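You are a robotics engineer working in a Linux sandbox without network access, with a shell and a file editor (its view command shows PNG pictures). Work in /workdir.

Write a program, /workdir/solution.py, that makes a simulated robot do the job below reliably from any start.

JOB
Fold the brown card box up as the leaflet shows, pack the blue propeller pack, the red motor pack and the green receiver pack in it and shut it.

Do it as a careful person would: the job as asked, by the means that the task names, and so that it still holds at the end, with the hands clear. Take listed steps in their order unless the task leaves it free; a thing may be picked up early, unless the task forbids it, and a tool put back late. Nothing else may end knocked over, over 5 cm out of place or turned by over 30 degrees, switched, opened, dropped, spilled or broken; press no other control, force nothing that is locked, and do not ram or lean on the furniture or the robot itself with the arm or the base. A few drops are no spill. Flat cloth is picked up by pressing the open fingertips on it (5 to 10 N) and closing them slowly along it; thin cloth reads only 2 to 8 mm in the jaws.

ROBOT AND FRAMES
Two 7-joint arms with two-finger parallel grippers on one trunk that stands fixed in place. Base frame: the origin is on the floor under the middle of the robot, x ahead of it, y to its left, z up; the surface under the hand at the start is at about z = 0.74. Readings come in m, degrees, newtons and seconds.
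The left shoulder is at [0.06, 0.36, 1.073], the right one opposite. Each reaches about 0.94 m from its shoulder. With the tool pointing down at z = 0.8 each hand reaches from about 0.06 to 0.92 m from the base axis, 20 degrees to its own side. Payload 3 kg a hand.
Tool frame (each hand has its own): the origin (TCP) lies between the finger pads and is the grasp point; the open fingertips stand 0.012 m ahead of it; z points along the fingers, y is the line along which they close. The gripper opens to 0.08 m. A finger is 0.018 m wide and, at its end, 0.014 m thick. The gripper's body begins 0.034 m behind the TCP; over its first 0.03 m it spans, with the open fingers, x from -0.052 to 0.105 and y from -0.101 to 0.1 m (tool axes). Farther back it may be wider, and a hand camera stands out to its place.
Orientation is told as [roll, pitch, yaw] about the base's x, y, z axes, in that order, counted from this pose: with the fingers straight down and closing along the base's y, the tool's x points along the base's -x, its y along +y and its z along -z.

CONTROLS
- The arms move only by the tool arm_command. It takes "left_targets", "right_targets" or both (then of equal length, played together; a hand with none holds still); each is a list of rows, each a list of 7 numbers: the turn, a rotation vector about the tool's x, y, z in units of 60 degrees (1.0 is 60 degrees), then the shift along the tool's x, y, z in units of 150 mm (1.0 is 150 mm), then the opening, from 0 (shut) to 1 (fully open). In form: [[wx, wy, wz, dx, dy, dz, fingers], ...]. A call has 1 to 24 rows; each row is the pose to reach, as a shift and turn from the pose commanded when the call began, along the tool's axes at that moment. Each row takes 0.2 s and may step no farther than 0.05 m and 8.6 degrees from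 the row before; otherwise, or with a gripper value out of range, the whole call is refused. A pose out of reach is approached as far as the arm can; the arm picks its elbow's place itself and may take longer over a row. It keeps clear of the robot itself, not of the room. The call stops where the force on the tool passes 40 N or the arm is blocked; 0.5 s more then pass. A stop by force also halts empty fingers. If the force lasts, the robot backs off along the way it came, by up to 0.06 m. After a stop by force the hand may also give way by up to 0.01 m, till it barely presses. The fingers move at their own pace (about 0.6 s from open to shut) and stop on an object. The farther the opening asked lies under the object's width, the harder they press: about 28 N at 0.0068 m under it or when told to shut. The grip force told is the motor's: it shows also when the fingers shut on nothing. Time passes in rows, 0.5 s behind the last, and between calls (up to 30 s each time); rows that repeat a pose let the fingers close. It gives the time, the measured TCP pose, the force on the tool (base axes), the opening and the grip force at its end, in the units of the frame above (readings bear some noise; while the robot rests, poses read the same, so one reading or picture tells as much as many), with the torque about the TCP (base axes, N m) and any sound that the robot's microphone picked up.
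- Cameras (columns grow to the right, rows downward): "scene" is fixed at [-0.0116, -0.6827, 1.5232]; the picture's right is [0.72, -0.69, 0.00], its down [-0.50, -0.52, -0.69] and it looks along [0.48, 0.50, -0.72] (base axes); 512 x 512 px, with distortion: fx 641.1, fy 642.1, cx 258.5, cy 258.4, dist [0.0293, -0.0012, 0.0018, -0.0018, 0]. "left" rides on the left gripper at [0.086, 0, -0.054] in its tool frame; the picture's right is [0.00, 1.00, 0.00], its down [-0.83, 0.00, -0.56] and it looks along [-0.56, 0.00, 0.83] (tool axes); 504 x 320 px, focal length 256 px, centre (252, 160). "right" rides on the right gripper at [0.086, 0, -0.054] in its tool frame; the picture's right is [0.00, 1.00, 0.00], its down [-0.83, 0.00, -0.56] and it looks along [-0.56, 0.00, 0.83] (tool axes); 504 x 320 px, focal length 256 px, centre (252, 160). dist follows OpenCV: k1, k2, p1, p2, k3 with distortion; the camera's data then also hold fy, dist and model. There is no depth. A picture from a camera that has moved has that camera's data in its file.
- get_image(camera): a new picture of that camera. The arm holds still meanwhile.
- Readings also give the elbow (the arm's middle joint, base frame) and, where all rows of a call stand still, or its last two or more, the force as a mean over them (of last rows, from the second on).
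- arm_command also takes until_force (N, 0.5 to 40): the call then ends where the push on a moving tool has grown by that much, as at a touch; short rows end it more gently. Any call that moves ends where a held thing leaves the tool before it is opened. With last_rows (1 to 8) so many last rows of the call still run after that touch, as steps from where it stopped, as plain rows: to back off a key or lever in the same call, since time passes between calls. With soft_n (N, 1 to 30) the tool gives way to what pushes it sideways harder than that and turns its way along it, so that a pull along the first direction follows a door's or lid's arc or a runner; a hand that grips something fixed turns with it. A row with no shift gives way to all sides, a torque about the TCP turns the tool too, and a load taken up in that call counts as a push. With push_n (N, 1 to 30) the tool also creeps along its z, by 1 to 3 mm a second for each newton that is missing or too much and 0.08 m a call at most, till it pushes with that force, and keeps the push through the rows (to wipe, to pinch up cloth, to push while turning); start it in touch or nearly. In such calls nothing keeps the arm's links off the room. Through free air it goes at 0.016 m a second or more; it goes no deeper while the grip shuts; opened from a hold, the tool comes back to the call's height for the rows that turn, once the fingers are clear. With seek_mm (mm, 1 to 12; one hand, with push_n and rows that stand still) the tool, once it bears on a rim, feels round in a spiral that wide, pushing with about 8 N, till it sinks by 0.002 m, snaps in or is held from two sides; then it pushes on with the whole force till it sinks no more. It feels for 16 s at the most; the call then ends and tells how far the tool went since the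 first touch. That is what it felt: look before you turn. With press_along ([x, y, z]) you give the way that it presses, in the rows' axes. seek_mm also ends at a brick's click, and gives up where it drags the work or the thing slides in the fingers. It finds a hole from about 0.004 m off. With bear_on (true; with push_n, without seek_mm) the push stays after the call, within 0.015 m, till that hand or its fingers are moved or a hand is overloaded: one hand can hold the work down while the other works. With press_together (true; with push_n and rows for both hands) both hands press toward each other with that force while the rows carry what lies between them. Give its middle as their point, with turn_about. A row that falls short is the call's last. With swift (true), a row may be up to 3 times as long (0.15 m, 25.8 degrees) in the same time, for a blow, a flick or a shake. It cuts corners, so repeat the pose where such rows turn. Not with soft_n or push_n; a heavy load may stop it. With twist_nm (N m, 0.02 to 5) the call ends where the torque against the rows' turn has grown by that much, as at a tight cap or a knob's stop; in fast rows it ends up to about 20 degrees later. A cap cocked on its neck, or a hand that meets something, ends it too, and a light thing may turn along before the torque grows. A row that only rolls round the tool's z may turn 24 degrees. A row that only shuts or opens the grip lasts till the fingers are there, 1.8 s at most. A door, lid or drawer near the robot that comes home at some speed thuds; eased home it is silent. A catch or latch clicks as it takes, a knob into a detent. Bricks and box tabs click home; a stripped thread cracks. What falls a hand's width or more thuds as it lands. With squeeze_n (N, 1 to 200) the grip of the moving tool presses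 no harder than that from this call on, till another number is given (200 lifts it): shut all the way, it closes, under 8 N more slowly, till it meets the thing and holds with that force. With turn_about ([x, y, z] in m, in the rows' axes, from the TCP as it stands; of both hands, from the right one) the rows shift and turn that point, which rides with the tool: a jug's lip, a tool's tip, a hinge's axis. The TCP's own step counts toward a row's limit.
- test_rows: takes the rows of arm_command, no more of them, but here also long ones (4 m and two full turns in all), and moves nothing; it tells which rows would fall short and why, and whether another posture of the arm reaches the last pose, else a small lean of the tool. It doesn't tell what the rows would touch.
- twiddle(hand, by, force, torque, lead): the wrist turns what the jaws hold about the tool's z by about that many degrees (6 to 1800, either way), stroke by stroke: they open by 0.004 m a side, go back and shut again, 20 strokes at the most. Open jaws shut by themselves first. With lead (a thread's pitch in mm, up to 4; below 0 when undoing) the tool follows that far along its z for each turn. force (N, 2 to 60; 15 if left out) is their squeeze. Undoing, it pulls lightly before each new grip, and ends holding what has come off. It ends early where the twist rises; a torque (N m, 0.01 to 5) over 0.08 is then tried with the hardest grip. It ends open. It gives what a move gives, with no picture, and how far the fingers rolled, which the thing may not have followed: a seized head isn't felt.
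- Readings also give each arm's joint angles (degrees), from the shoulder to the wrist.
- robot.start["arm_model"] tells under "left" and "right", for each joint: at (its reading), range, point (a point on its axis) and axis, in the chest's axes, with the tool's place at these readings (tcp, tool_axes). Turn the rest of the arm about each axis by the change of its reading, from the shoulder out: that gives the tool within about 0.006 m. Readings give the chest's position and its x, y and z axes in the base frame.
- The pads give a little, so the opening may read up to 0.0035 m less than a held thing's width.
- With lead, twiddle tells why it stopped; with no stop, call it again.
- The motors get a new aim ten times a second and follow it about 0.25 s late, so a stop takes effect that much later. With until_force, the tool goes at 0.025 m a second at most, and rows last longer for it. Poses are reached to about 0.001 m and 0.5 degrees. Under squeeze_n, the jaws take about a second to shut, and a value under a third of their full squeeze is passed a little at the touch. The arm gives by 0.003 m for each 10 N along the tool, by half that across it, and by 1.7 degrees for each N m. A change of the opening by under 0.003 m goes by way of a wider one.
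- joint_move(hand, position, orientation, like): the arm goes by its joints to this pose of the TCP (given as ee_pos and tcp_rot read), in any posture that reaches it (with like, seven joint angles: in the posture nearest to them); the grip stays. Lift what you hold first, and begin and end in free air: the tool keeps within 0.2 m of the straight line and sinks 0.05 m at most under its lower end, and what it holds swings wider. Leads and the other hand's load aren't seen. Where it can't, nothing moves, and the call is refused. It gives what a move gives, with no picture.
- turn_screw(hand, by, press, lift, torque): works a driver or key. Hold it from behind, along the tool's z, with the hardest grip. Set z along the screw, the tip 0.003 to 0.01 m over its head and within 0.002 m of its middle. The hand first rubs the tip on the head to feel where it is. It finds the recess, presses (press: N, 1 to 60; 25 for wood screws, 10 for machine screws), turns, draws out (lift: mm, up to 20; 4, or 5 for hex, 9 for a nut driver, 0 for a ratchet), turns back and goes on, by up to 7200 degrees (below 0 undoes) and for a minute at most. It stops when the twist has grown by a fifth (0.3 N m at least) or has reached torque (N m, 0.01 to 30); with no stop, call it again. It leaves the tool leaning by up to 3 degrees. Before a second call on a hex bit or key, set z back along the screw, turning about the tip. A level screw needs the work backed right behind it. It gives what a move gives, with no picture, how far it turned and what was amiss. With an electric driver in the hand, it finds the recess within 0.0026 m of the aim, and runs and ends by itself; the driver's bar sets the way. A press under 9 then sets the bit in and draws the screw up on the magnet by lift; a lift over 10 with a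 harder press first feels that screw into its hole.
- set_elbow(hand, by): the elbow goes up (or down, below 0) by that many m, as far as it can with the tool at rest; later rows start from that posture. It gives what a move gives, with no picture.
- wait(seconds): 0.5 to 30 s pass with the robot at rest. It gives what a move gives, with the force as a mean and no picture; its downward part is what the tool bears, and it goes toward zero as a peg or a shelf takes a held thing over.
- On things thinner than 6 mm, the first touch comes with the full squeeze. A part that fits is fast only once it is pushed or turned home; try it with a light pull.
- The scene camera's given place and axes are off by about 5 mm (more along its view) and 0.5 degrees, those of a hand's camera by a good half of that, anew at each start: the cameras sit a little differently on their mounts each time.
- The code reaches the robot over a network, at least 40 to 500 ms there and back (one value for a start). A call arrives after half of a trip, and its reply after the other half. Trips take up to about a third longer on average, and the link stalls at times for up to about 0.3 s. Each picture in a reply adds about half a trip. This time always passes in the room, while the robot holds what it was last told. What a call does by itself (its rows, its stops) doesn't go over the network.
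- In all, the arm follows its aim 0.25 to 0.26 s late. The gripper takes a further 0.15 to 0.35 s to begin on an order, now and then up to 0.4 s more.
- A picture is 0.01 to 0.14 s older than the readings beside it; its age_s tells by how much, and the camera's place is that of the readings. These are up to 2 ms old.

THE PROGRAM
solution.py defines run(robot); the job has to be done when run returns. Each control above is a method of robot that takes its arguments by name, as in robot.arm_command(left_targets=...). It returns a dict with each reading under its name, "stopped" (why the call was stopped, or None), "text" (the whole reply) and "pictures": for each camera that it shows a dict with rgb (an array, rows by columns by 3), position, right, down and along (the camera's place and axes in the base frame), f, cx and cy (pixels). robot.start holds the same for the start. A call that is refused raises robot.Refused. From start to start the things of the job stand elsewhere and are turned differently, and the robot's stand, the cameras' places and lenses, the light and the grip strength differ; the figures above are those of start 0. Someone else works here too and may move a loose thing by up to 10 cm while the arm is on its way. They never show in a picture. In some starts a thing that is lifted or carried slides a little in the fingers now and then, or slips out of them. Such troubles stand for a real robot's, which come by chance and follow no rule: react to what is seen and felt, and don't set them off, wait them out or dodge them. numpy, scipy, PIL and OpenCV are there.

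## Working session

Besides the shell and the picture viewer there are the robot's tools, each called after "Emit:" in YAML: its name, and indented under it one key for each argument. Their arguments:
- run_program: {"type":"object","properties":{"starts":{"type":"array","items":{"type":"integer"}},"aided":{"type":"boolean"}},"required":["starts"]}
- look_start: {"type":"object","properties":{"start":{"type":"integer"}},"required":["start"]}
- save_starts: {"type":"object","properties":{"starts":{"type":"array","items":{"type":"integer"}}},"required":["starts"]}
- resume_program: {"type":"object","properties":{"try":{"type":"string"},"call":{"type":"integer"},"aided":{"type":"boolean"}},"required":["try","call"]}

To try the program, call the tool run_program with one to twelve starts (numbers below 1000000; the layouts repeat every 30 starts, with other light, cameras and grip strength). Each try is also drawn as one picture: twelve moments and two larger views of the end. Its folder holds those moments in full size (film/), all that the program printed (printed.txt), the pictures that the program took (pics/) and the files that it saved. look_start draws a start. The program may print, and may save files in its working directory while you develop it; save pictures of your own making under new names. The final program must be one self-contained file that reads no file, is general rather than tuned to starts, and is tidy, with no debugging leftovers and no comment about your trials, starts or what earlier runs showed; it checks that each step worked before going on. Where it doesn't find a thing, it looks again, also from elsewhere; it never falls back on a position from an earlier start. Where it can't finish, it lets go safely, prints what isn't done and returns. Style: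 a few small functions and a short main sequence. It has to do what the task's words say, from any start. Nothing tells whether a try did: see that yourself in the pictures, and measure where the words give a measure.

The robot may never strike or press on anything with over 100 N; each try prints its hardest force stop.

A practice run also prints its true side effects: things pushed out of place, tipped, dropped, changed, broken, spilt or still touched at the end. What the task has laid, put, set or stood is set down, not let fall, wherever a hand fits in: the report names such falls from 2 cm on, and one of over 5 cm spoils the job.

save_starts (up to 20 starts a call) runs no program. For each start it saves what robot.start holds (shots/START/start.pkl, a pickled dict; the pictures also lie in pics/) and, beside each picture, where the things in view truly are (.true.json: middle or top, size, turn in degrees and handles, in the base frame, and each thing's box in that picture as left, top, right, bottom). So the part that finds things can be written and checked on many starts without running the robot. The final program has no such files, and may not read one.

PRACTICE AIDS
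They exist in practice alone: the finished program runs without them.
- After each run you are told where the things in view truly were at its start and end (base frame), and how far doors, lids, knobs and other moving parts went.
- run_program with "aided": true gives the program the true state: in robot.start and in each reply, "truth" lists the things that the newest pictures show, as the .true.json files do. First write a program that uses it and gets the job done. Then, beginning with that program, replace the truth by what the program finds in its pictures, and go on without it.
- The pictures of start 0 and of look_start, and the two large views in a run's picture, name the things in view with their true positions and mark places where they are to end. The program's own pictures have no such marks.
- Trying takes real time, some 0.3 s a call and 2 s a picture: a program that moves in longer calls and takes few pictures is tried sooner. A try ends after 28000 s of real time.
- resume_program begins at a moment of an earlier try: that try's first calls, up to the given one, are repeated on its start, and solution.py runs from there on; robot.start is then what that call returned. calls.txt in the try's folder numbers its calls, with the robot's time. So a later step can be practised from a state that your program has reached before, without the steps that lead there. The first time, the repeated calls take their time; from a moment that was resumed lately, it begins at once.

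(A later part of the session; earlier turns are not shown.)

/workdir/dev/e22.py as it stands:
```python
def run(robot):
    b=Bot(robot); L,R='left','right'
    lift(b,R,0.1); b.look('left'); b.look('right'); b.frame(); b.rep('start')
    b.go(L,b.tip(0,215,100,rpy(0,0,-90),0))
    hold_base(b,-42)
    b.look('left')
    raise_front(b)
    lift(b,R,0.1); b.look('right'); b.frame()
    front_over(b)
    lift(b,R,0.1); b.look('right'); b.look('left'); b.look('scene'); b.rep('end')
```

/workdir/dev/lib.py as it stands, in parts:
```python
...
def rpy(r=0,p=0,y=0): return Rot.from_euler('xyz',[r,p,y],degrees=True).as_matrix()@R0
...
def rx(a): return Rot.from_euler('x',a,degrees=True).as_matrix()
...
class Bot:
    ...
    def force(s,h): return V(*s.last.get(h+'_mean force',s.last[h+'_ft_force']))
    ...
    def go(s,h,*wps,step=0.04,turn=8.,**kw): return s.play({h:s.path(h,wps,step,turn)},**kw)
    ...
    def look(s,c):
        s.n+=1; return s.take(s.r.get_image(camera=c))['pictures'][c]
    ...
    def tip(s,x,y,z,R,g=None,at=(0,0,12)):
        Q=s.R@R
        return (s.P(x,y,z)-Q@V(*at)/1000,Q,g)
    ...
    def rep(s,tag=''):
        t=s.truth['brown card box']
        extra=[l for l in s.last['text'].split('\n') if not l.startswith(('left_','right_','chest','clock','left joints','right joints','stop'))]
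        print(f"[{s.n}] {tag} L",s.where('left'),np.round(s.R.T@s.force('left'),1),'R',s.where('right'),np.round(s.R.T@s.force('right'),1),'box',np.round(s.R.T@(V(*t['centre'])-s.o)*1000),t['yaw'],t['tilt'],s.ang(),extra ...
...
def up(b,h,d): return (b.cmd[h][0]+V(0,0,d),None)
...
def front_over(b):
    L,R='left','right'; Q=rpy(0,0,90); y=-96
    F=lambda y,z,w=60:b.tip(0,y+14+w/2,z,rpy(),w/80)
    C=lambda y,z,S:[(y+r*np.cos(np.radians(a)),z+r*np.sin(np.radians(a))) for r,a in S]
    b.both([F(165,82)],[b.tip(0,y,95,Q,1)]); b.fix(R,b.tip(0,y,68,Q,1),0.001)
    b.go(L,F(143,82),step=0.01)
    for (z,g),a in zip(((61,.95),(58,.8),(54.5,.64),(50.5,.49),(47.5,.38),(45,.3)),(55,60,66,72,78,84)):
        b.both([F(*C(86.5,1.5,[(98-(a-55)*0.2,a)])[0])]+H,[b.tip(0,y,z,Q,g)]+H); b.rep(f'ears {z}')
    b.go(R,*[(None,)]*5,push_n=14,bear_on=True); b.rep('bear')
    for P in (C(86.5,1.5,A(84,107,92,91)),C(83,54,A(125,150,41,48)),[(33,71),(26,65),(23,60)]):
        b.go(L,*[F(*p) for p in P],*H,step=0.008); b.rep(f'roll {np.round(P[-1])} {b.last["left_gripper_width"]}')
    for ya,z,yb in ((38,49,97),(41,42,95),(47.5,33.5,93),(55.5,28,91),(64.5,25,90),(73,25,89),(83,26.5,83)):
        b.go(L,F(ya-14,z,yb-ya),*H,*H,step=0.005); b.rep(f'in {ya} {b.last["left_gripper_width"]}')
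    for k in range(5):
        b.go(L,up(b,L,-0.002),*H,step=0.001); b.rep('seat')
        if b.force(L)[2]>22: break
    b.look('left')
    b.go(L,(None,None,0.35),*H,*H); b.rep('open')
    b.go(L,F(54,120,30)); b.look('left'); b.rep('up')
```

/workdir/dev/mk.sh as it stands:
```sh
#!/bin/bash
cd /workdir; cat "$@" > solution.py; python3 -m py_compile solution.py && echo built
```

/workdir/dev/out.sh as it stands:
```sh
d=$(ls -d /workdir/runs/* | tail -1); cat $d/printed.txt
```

Emit:
resume_program:
  try: "runs/026_start0"
  call: 98
  aided: true

```text
start 0: the program ran to its end; ended at 273 s after 61 calls; force stops 0; side effects: none; picture: runs/037_start0/film.png
truly, at the start (base frame, m): brown card box middle [0.48, -0.162, 0.741], turned -178.0 degrees; blue propeller pack middle [0.34, 0.184, 0.749], turned -122.0 degrees; brown card box inside top [0.48, -0.164, 0.743], turned -178.0 degrees; red motor pack middle [0.422, 0.145, 0.75], turned 77.0 degrees; green receiver pack middle [0.606, 0.153, 0.748], turned 20.0 degrees; box leaflet middle [0.699, -0.17, 0.873], turned -90.0 degrees; brown card box left side middle [0.577, -0.159, 0.741], turned to -0.0 degrees (shut 90.0, open 0.0); brown card box left back ear middle [0.581, -0.27, 0.741], turned to 0.0 degrees (shut 90.0, open 0.0); brown card box back wall middle [0.484, -0.274, 0.741], turned to -0.0 degrees (shut 90.0, open 0.0); brown card box left front ear middle [0.573, -0.046, 0.741], turned to -0.0 degrees (shut 90.0, open 0.0); brown card box inner wall middle [0.473, 0.007, 0.741], turned to 0.0 degrees (shut 90.0, open 0.0); brown card box front wall middle [0.476, -0.05, 0.741], turned to -0.0 degrees (shut 90.0, open 0.0); brown card box right side middle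 [0.383, -0.166, 0.741], turned to -0.0 degrees (shut 90.0, open 0.0); brown card box wall top middle [0.475, -0.021, 0.741], turned to -0.0 degrees (shut 90.0, open 0.0); brown card box right back ear middle [0.387, -0.277, 0.741], turned to 0.0 degrees (shut 90.0, open 0.0); brown card box left lid wing middle [0.575, -0.382, 0.741], turned to 0.0 degrees (shut 90.0, open 0.0)
truly, at the end (base frame, m): brown card box middle [0.459, -0.162, 0.742], turned -178.0 degrees; blue propeller pack middle [0.34, 0.184, 0.749], turned -122.0 degrees; brown card box inside top [0.46, -0.164, 0.743], turned -178.0 degrees; red motor pack middle [0.422, 0.145, 0.75], turned 77.0 degrees; green receiver pack middle [0.606, 0.153, 0.748], turned 20.0 degrees; brown card box inner wall middle [0.457, -0.065, 0.801], turned to 41.3 degrees (shut 90.0, open 0.0); brown card box wall top middle [0.456, -0.043, 0.783], turned to 55.4 degrees (shut 90.0, open 0.0); brown card box left front ear middle [0.509, -0.069, 0.774], turned to 73.1 degrees (shut 90.0, open 0.0); brown card box right front ear middle [0.406, -0.072, 0.774], turned to 74.5 degrees (shut 90.0, open 0.0); brown card box front wall middle [0.457, -0.058, 0.761], turned to 49.1 degrees (shut 90.0, open 0.0); brown card box right back ear middle [0.409, -0.258, 0.773], turned to 65.9 degrees (shut 90.0, open 0.0); brown card box left back ear middle [0.517, -0.256, 0.773], turned to 63.4 degrees (shut 90.0, open 0.0); brown card box back wall middle [0.463, -0.274, 0.742], turned to -0.0 degrees (shut 90.0, open 0.0); brown card box left side middle [0.538, -0.16, 0.766], turned to 72.9 degrees (shut 90.0, open 0.0); brown card box right side middle [0.381, -0.164, 0.766], turned to 74.8 degrees (shut 90.0, open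 0.0); brown card box lid middle [0.466, -0.381, 0.741], turned to 0.0 degrees (shut 90.0, open 0.0)
truly, parts that move: brown card box left side turns from 90 (shut) to 0 (open) degrees: -0 at the start, -0 to 91.6 on the way, 72.9 at the end; brown card box left back ear turns from 90 (shut) to 0 (open) degrees: 0 at the start, 0 to 69.6 on the way, 63.4 at the end; brown card box back wall turns from 90 (shut) to 0 (open) degrees: -0 at the start, -0.1 to 1.4 on the way, -0 at the end; brown card box left front ear turns from 90 (shut) to 0 (open) degrees: -0 at the start, -0 to 111.2 on the way, 73.1 at the end; brown card box inner wall turns from 90 (shut) to 0 (open) degrees: 0 at the start, 0 to 69.7 on the way, 41.3 at the end; brown card box front wall turns from 90 (shut) to 0 (open) degrees: -0 at the start, -0.1 to 95.3 on the way, 49.1 at the end; brown card box right side turns from 90 (shut) to 0 (open) degrees: -0 at the start, -0 to 92 on the way, 74.8 at the end; brown card box wall top turns from 90 (shut) to 0 (open) degrees: -0 at the start, -0 to 97.5 on the way, 55.4 at the end
78.0 0 rbe=70 iw=26 wt=73 fw=90 rfe=90 lfe=90 rs=92 lbe=67 ls=91 
[43] in 41 0.0539 L [ 1.2 67.6 43.3] [-1.  -0.7  3.1] R [  0.1 -96.7  42.9] [-2.4 -2.2 14.2] box [ 0. -1.  1.] -178.0 0 rbe=70 iw=34 wt=75 fw=89 rfe=90 lfe=90 rs=92 lbe=67 ls=92 
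[44] in 47.5 0.0459 L [ 1.1 69.6 34.6] [ 0.4 -0.9  2.2] R [  0.1 -96.6  43. ] [-2.3 -1.8 14.4] box [ 0. -1.  1.] -178.0 0 rbe=70 iw=34 wt=88 fw=87 rfe=90 lfe=90 rs=92 lbe=67 ls=92 
[45] in 55.5 0.0348 L [ 0.4 73.2 28.5] [ 0.3 -1.1  3.5] R [  0.2 -96.6  43. ] [-1.9 -1.6 14.3] box [ 0. -1.  1.] -178.0 0 rbe=70 iw=39 wt=97 fw=88 rfe=90 lfe=90 rs=92 lbe=67 ls=92 
[46] in 64.5 0.0255 L [ 0.  76.4 25.2] [-0.7 -2.   3.1] R [  0.3 -96.6  43. ] [-1.6 -1.8 14. ] box [ 0. -1.  1.] -178.0 0 rbe=69 iw=53 wt=98 fw=89 rfe=90 lfe=90 rs=92 lbe=66 ls=92 
[47] in 73 0.0197 L [ 0.4 79.4 24.9] [-0.5 -3.5  1.4] R [  0.5 -96.5  43. ] [-0.8 -1.2 13.7] box [0. 0. 2.] -178.0 0 rbe=69 iw=63 wt=97 fw=89 rfe=90 lfe=90 rs=92 lbe=66 ls=92 
[48] in 83 0.0188 L [ 1.  80.3 26.9] [-0.8 -5.1  2. ] R [  0.7 -96.5  43. ] [-0.4 -0.7 13.4] box [1. 2. 3.] -178.0 1 bw=1 rbe=68 iw=66 wt=94 fw=89 rfe=90 lfe=90 rs=92 lbe=65 ls=92 
[49] seat L [ 0.7 80.7 25.8] [-0.3 -2.5  4. ] R [  0.7 -96.3  43.1] [-0.6  0.2 13.5] box [1. 2. 2.] -178.0 1 rbe=68 iw=67 wt=94 fw=89 rfe=90 lfe=90 rs=92 lbe=65 ls=92 
[50] seat L [ 1.  81.1 24.5] [-0.2 -1.8  4.9] R [  0.7 -96.1  43.2] [-0.1  0.3 13.5] box [1. 2. 2.] -178.0 0 rbe=67 iw=68 wt=93 fw=89 rfe=90 lfe=90 rs=92 lbe=64 ls=92 
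[51] seat L [ 1.  81.2 24.3] [-1.3 -0.5  8.2] R [  0.7 -96.2  43.2] [-0.2  0.1 13.6] box [1. 2. 1.] -178.0 0 rbe=67 iw=68 wt=93 fw=89 rfe=90 lfe=90 rs=92 lbe=64 ls=92 
[52] seat L [ 1.1 81.2 24.4] [-2.5  1.1 14. ] R [  0.8 -96.2  43.2] [-0.1 -0.4 13.3] box [1. 2. 1.] -178.0 0 rbe=67 iw=69 wt=92 fw=89 rfe=90 lfe=90 rs=92 lbe=64 ls=92 
[53] seat L [ 1.2 81.4 24.4] [-3.9  2.7 18.3] R [  0.8 -96.3  43.2] [ 0.4 -0.7 13.1] box [1. 2. 1.] -178.0 0 rbe=67 iw=70 wt=92 fw=89 rfe=90 lfe=90 rs=92 lbe=64 ls=92 
[55] open L [ 0.9 81.5 24.9] [ 0.2 -1.4  1. ] R [  0.9 -96.5  43. ] [-0.2 -0.7 13.1] box [1. 2. 2.] -178.0 0 rbe=67 iw=69 wt=86 fw=89 rfe=90 lfe=90 rs=92 lbe=64 ls=92 
[57] up L [  0.4  81.4 119.3] [ 0.4 -0.2  0.3] R [  0.9 -96.3  42.6] [ 1.5  0.2 12.3] box [1. 3. 4.] -178.0 1 bw=1 rbe=67 iw=41 wt=56 fw=49 rfe=88 lfe=88 rs=92 lbe=64 ls=92 
[61] end L [  0.4  81.5 119.1] [-0.  -0.1 -0.2] R [ -0.1 -97.3 139.4] [-0.5  0.   0.3] box [-1.  3.  2.] -178.0 0 rbe=66 iw=41 wt=55 fw=49 rfe=74 lfe=73 rs=75 lbe=63 ls=73
```

```bash
cd /workdir; dev/out.sh | grep -E "roll|\] in"
```

```text
[39] roll [60. 89.] 0.06 L [  1.5 105.2  88.2] [0.8 1.3 0.7] R [ -0.2 -97.   42.8] [-3.1 -2.8 14. ] box [ 0. -1.  2.] -178.0 1 rbe=70 iw=6 wt=32 fw=90 rfe=90 lfe=90 rs=92 lbe=67 ls=91 
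[40] roll [41. 78.] 0.0601 L [ 0.3 86.6 77.5] [-0.1  2.7  1. ] R [ -0.1 -97.2  42.8] [-2.3 -3.1 14. ] box [ 0. -1.  3.] -178.0 1 rbe=70 iw=11 wt=53 fw=90 rfe=90 lfe=90 rs=92 lbe=67 ls=91 
[41] roll [23 60] 0.06 L [ 0.7 66.9 61. ] [0.4 2.  1.7] R [ -0.  -96.7  42.9] [-2.  -1.9 13.9] box [ 0. -1.  1.] -178.0 0 rbe=70 iw=15 wt=70 fw=90 rfe=90 lfe=90 rs=92 lbe=67 ls=91 
[42] in 38 0.059 L [ 1.  66.9 50. ] [-0.2  0.   3.2] R [  0.1 -96.8  42.9] [-1.7 -2.1 14.1] box [ 0. -1.  1.] -178.0 0 rbe=70 iw=26 wt=73 fw=90 rfe=90 lfe=90 rs=92 lbe=67 ls=91 
[43] in 41 0.0539 L [ 1.2 67.6 43.3] [-1.  -0.7  3.1] R [  0.1 -96.7  42.9] [-2.4 -2.2 14.2] box [ 0. -1.  1.] -178.0 0 rbe=70 iw=34 wt=75 fw=89 rfe=90 lfe=90 rs=92 lbe=67 ls=92 
[44] in 47.5 0.0459 L [ 1.1 69.6 34.6] [ 0.4 -0.9  2.2] R [  0.1 -96.6  43. ] [-2.3 -1.8 14.4] box [ 0. -1.  1.] -178.0 0 rbe=70 iw=34 wt=88 fw=87 rfe=90 lfe=90 rs=92 lbe=67 ls=92 
[45] in 55.5 0.0348 L [ 0.4 73.2 28.5] [ 0.3 -1.1  3.5] R [  0.2 -96.6  43. ] [-1.9 -1.6 14.3] box [ 0. -1.  1.] -178.0 0 rbe=70 iw=39 wt=97 fw=88 rfe=90 lfe=90 rs=92 lbe=67 ls=92 
[46] in 64.5 0.0255 L [ 0.  76.4 25.2] [-0.7 -2.   3.1] R [  0.3 -96.6  43. ] [-1.6 -1.8 14. ] box [ 0. -1.  1.] -178.0 0 rbe=69 iw=53 wt=98 fw=89 rfe=90 lfe=90 rs=92 lbe=66 ls=92 
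[47] in 73 0.0197 L [ 0.4 79.4 24.9] [-0.5 -3.5  1.4] R [  0.5 -96.5  43. ] [-0.8 -1.2 13.7] box [0. 0. 2.] -178.0 0 rbe=69 iw=63 wt=97 fw=89 rfe=90 lfe=90 rs=92 lbe=66 ls=92 
[48] in 83 0.0188 L [ 1.  80.3 26.9] [-0.8 -5.1  2. ] R [  0.7 -96.5  43. ] [-0.4 -0.7 13.4] box [1. 2. 3.] -178.0 1 bw=1 rbe=68 iw=66 wt=94 fw=89 rfe=90 lfe=90 rs=92 lbe=65 ls=92 
```

```bash
cd /workdir; python3 - <<'E'
s=open('/workdir/dev/lib.py').read()
i=s.rindex("    for ya,z,yb in ((38,49,97)")
s=s[:i]+"""    def G(ya,z,lean,yb=88,g=None):
        l=np.radians(lean); w=(yb-ya)*np.cos(l)+(54-z)*np.sin(l)
        return b.tip(0,ya,z,rx(lean)@rpy(),w/80 if g is None else g,(0,-w/2,12))
    for a in ((38,49,0,97),(41,42,0,95),(47.5,33.5,8,93),(55.5,28,16,91),(64.5,26,22,89),(69,27,22,88),(78,30,22,88,0),(78,30,22,88,0),(78,30,16,88,0),(78,29,10,88,0),(78,27,0,88,0)):
        b.go(L,G(*a),*H,*H,step=0.005,turn=3); b.rep(f'in {a} {b.last["left_gripper_width"]}')
    for k in range(5):
        b.go(L,up(b,L,-0.002),*H,step=0.001); b.rep('seat')
        if b.force(L)[2]>22: break
    b.look('left')
    b.go(L,(None,None,0.35),*H,*H); b.rep('open')
    b.go(L,F(54,120,30)); b.look('left'); b.rep('up')
"""
open('/workdir/dev/lib.py','w').write(s)
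E
dev/mk.sh dev/lib.py dev/e22.py
```

```text
built
```

Emit:
resume_program:
  try: "runs/026_start0"
  call: 98
  aided: true

```text
start 0: the program ran to its end; ended at 275 s after 61 calls; force stops 0; side effects: none; picture: runs/038_start0/film.png
truly, at the start (base frame, m): brown card box middle [0.48, -0.162, 0.741], turned -178.0 degrees; blue propeller pack middle [0.34, 0.184, 0.749], turned -122.0 degrees; brown card box inside top [0.48, -0.164, 0.743], turned -178.0 degrees; red motor pack middle [0.422, 0.145, 0.75], turned 77.0 degrees; green receiver pack middle [0.606, 0.153, 0.748], turned 20.0 degrees; box leaflet middle [0.699, -0.17, 0.873], turned -90.0 degrees; brown card box left side middle [0.577, -0.159, 0.741], turned to -0.0 degrees (shut 90.0, open 0.0); brown card box left back ear middle [0.581, -0.27, 0.741], turned to 0.0 degrees (shut 90.0, open 0.0); brown card box back wall middle [0.484, -0.274, 0.741], turned to -0.0 degrees (shut 90.0, open 0.0); brown card box left front ear middle [0.573, -0.046, 0.741], turned to -0.0 degrees (shut 90.0, open 0.0); brown card box inner wall middle [0.473, 0.007, 0.741], turned to 0.0 degrees (shut 90.0, open 0.0); brown card box front wall middle [0.476, -0.05, 0.741], turned to -0.0 degrees (shut 90.0, open 0.0); brown card box right side middle [0.383, -0.166, 0.741], turned to -0.0 degrees (shut 90.0, open 0.0); brown card box wall top middle [0.475, -0.021, 0.741], turned to -0.0 degrees (shut 90.0, open 0.0); brown card box right back ear middle [0.387, -0.277, 0.741], turned to 0.0 degrees (shut 90.0, open 0.0); brown card box left lid wing middle [0.575, -0.382, 0.741], turned to 0.0 degrees (shut 90.0, open 0.0)
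truly, at the end (base frame, m): brown card box middle [0.457, -0.16, 0.741], turned -177.0 degrees; blue propeller pack middle [0.34, 0.184, 0.749], turned -122.0 degrees; brown card box inside top [0.457, -0.162, 0.743], turned -177.0 degrees; red motor pack middle [0.422, 0.145, 0.75], turned 77.0 degrees; green receiver pack middle [0.606, 0.153, 0.748], turned 20.0 degrees; brown card box wall top middle [0.452, -0.077, 0.793], turned to 79.8 degrees (shut 90.0, open 0.0); brown card box inner wall middle [0.453, -0.08, 0.768], turned to 99.3 degrees (shut 90.0, open 0.0); brown card box front wall middle [0.452, -0.073, 0.767], turned to 89.5 degrees (shut 90.0, open 0.0); brown card box left back ear middle [0.508, -0.256, 0.767], turned to 57.8 degrees (shut 90.0, open 0.0); brown card box right back ear middle [0.416, -0.258, 0.766], turned to 63.3 degrees (shut 90.0, open 0.0); brown card box left side middle [0.528, -0.156, 0.767], turned to 91.1 degrees (shut 90.0, open 0.0); brown card box back wall middle [0.462, -0.272, 0.742], turned to 0.0 degrees (shut 90.0, open 0.0); brown card box right side middle [0.386, -0.164, 0.767], turned to 91.5 degrees (shut 90.0, open 0.0); brown card box lid middle [0.468, -0.379, 0.742], turned to -0.0 degrees (shut 90.0, open 0.0); brown card box left lid wing middle [0.555, -0.378, 0.742], turned to 0.2 degrees (shut 90.0, open 0.0); brown card box right lid wing middle [0.381, -0.387, 0.742], turned to 0.3 degrees (shut 90.0, open 0.0)
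truly, parts that move: brown card box left side turns from 90 (shut) to 0 (open) degrees: -0 at the start, -0 to 91.6 on the way, 91.1 at the end; brown card box left back ear turns from 90 (shut) to 0 (open) degrees: 0 at the start, 0 to 69.6 on the way, 57.8 at the end; brown card box back wall turns from 90 (shut) to 0 (open) degrees: -0 at the start, -0.1 to 0.8 on the way, 0 at the end; brown card box left front ear turns from 90 (shut) to 0 (open) degrees: -0 at the start, -0 to 110.2 on the way, 89.6 at the end; brown card box inner wall turns from 90 (shut) to 0 (open) degrees: 0 at the start, 0 to 107.2 on the way, 99.3 at the end; brown card box front wall turns from 90 (shut) to 0 (open) degrees: -0 at the start, -0.1 to 94.7 on the way, 89.5 at the end; brown card box right side turns from 90 (shut) to 0 (open) degrees: -0 at the start, -0 to 92 on the way, 91.5 at the end; brown card box wall top turns from 90 (shut) to 0 (open) degrees: -0 at the start, -0 to 93.5 on the way, 79.8 at the end
 iw=34 wt=74 fw=89 rfe=90 lfe=90 rs=92 lbe=67 ls=90 
[44] in (47.5, 33.5, 8, 93) 0.0482 L [ 0.1 71.4 37.9] [0.6 0.7 3.5] R [  1.  -97.6  42.9] [-3.  -4.9 14. ] box [ 1. -0.  1.] -178.0 0 rbe=70 iw=33 wt=90 fw=87 rfe=90 lfe=90 rs=92 lbe=66 ls=90 
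[45] in (55.5, 28, 16, 91) 0.0416 L [ 1.6 74.5 39.4] [-1.6 11.4 15.1] R [   1.  -100.1   42. ] [ -2.4 -13.6  14.6] box [ 1. -0.  1.] -178.0 0 rbe=66 iw=37 wt=90 fw=87 rfe=90 lfe=90 rs=92 lbe=62 ls=92 
[46] in (64.5, 26, 22, 89) 0.0333 L [ 2.8 76.5 40.7] [-1.7 13.9 20. ] R [   1.8 -101.    41.1] [ -0.9 -16.8  13.4] box [ 1. -0.  1.] -178.0 0 rbe=65 iw=42 wt=90 fw=87 rfe=90 lfe=90 rs=92 lbe=61 ls=92 
[47] in (69, 27, 22, 88) 0.0281 L [ 2.5 79.6 37.7] [ 0.1 12.4 13.8] R [   2.  -101.    41.3] [ -1.2 -16.5  14.2] box [1. 1. 1.] -178.0 0 rbe=65 iw=56 wt=89 fw=88 rfe=90 lfe=90 rs=92 lbe=60 ls=92 
[48] in (78, 30, 22, 88, 0) 0.0199 L [ 1.7 84.  36.4] [0.  6.8 8.6] R [  1.9 -99.7  41.7] [ -0.8 -11.7  14. ] box [2. 2. 1.] -178.0 0 rbe=65 iw=66 wt=94 fw=90 rfe=90 lfe=90 rs=92 lbe=60 ls=92 
[49] in (78, 30, 22, 88, 0) 0.0198 L [ 1.6 84.1 36.4] [-0.1  7.   8.8] R [  2.  -99.7  41.7] [ -0.5 -11.3  13.8] box [2. 2. 1.] -178.0 0 rbe=64 iw=67 wt=93 fw=90 rfe=90 lfe=90 rs=92 lbe=60 ls=92 
[50] in (78, 30, 16, 88, 0) 0.0166 L [ 1.2 84.  37.1] [ 0.   4.7 12.9] R [  2.3 -97.9  41.9] [ 0.6 -5.1 13.1] box [2. 3. 1.] -178.0 0 rbe=66 iw=84 wt=80 fw=90 rfe=90 lfe=90 rs=92 lbe=62 ls=91 
[51] in (78, 29, 10, 88, 0) 0.0113 L [ 1.6 85.  37.8] [-2.  11.2 20.5] R [  2.3 -97.7  41.9] [ 0.6 -5.  14.5] box [2. 2. 1.] -178.0 0 rbe=67 iw=106 wt=69 fw=91 rfe=91 lfe=91 rs=92 lbe=62 ls=91 
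[52] in (78, 27, 0, 88, 0) 0.009 L [ 1.9 84.3 36.4] [-3.3 13.4 24.6] R [  2.3 -97.8  41.9] [ 0.9 -5.  14.4] box [2. 2. 1.] -178.0 0 rbe=67 iw=107 wt=73 fw=90 rfe=90 lfe=90 rs=92 lbe=62 ls=91 
[53] seat L [ 2.  84.  35.7] [-3.5 14.1 26.3] R [  2.3 -97.9  41.9] [ 1.  -5.2 13.6] box [2. 2. 1.] -178.0 0 rbe=67 iw=101 wt=80 fw=90 rfe=90 lfe=90 rs=92 lbe=62 ls=91 ['heard: click, click']
[55] open L [-0.8 80.9 25.1] [-0.8  3.5  6.7] R [  2.2 -98.   42. ] [ 0.2 -4.9 13.8] box [2. 2. 2.] -178.0 0 rbe=67 iw=99 wt=80 fw=90 rfe=90 lfe=90 rs=92 lbe=62 ls=91 
[57] up L [ -0.6  84.5 119.2] [-0.3  0.1 -0.6] R [  2.3 -98.1  42. ] [ 1.  -4.8 12.8] box [1. 2. 2.] -178.0 1 rbe=66 iw=99 wt=80 fw=90 rfe=90 lfe=90 rs=92 lbe=62 ls=91 
[61] end L [ -0.5  84.5 119.1] [ 0.   0.1 -0. ] R [  1.3 -97.2 138.4] [-0.1  0.3  0. ] box [-2.  6.  1.] -177.0 0 rbe=63 iw=99 wt=80 fw=90 rs=92 lbe=58 ls=91
```

```bash
cd /workdir; dev/out.sh | grep -E "roll|\] in|stop"
```

```text
[39] roll [60. 89.] 0.06 L [  0.6 104.7  88.2] [1.2 1.2 1.1] R [  0.9 -97.4  43.1] [-1.  -3.3 12.8] box [ 1. -1.  2.] -178.0 0 rbe=71 iw=8 wt=30 fw=90 rfe=90 lfe=90 rs=92 lbe=67 ls=90 
[40] roll [41. 78.] 0.06 L [-0.9 86.  78. ] [0.7 2.3 1.4] R [  1.1 -97.6  43. ] [-2.8 -4.4 13.7] box [ 1. -1.  2.] -178.0 1 rbe=71 iw=13 wt=50 fw=90 rfe=90 lfe=90 rs=92 lbe=67 ls=90 
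[41] roll [23 60] 0.0596 L [-0.5 67.2 61.6] [0.9 1.7 1.7] R [  1.1 -97.1  43.1] [-2.4 -3.6 13.8] box [ 1. -1.  1.] -178.0 0 rbe=71 iw=16 wt=68 fw=90 rfe=90 lfe=90 rs=92 lbe=67 ls=90 
[42] in (38, 49, 0, 97) 0.059 L [-0.6 67.2 50.1] [ 0.  -0.   2.8] R [  1.2 -97.1  43.1] [-2.6 -2.7 13.9] box [ 1. -0.  1.] -178.0 0 rbe=71 iw=26 wt=72 fw=90 rfe=90 lfe=90 rs=92 lbe=67 ls=90 
[43] in (41, 42, 0, 95) 0.0539 L [-0.5 67.4 43.7] [-0.6 -0.5  2.9] R [  1.1 -97.   43.1] [-2.4 -2.9 14. ] box [ 1. -0.  1.] -178.0 0 rbe=71 iw=34 wt=74 fw=89 rfe=90 lfe=90 rs=92 lbe=67 ls=90 
[44] in (47.5, 33.5, 8, 93) 0.0482 L [ 0.1 71.4 37.9] [0.6 0.7 3.5] R [  1.  -97.6  42.9] [-3.  -4.9 14. ] box [ 1. -0.  1.] -178.0 0 rbe=70 iw=33 wt=90 fw=87 rfe=90 lfe=90 rs=92 lbe=66 ls=90 
[45] in (55.5, 28, 16, 91) 0.0416 L [ 1.6 74.5 39.4] [-1.6 11.4 15.1] R [   1.  -100.1   42. ] [ -2.4 -13.6  14.6] box [ 1. -0.  1.] -178.0 0 rbe=66 iw=37 wt=90 fw=87 rfe=90 lfe=90 rs=92 lbe=62 ls=92 
[46] in (64.5, 26, 22, 89) 0.0333 L [ 2.8 76.5 40.7] [-1.7 13.9 20. ] R [   1.8 -101.    41.1] [ -0.9 -16.8  13.4] box [ 1. -0.  1.] -178.0 0 rbe=65 iw=42 wt=90 fw=87 rfe=90 lfe=90 rs=92 lbe=61 ls=92 
[47] in (69, 27, 22, 88) 0.0281 L [ 2.5 79.6 37.7] [ 0.1 12.4 13.8] R [   2.  -101.    41.3] [ -1.2 -16.5  14.2] box [1. 1. 1.] -178.0 0 rbe=65 iw=56 wt=89 fw=88 rfe=90 lfe=90 rs=92 lbe=60 ls=92 
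[48] in (78, 30, 22, 88, 0) 0.0199 L [ 1.7 84.  36.4] [0.  6.8 8.6] R [  1.9 -99.7  41.7] [ -0.8 -11.7  14. ] box [2. 2. 1.] -178.0 0 rbe=65 iw=66 wt=94 fw=90 rfe=90 lfe=90 rs=92 lbe=60 ls=92 
[49] in (78, 30, 22, 88, 0) 0.0198 L [ 1.6 84.1 36.4] [-0.1  7.   8.8] R [  2.  -99.7  41.7] [ -0.5 -11.3  13.8] box [2. 2. 1.] -178.0 0 rbe=64 iw=67 wt=93 fw=90 rfe=90 lfe=90 rs=92 lbe=60 ls=92 
[50] in (78, 30, 16, 88, 0) 0.0166 L [ 1.2 84.  37.1] [ 0.   4.7 12.9] R [  2.3 -97.9  41.9] [ 0.6 -5.1 13.1] box [2. 3. 1.] -178.0 0 rbe=66 iw=84 wt=80 fw=90 rfe=90 lfe=90 rs=92 lbe=62 ls=91 
[51] in (78, 29, 10, 88, 0) 0.0113 L [ 1.6 85.  37.8] [-2.  11.2 20.5] R [  2.3 -97.7  41.9] [ 0.6 -5.  14.5] box [2. 2. 1.] -178.0 0 rbe=67 iw=106 wt=69 fw=91 rfe=91 lfe=91 rs=92 lbe=62 ls=91 
[52] in (78, 27, 0, 88, 0) 0.009 L [ 1.9 84.3 36.4] [-3.3 13.4 24.6] R [  2.3 -97.8  41.9] [ 0.9 -5.  14.4] box [2. 2. 1.] -178.0 0 rbe=67 iw=107 wt=73 fw=90 rfe=90 lfe=90 rs=92 lbe=62 ls=91 
```

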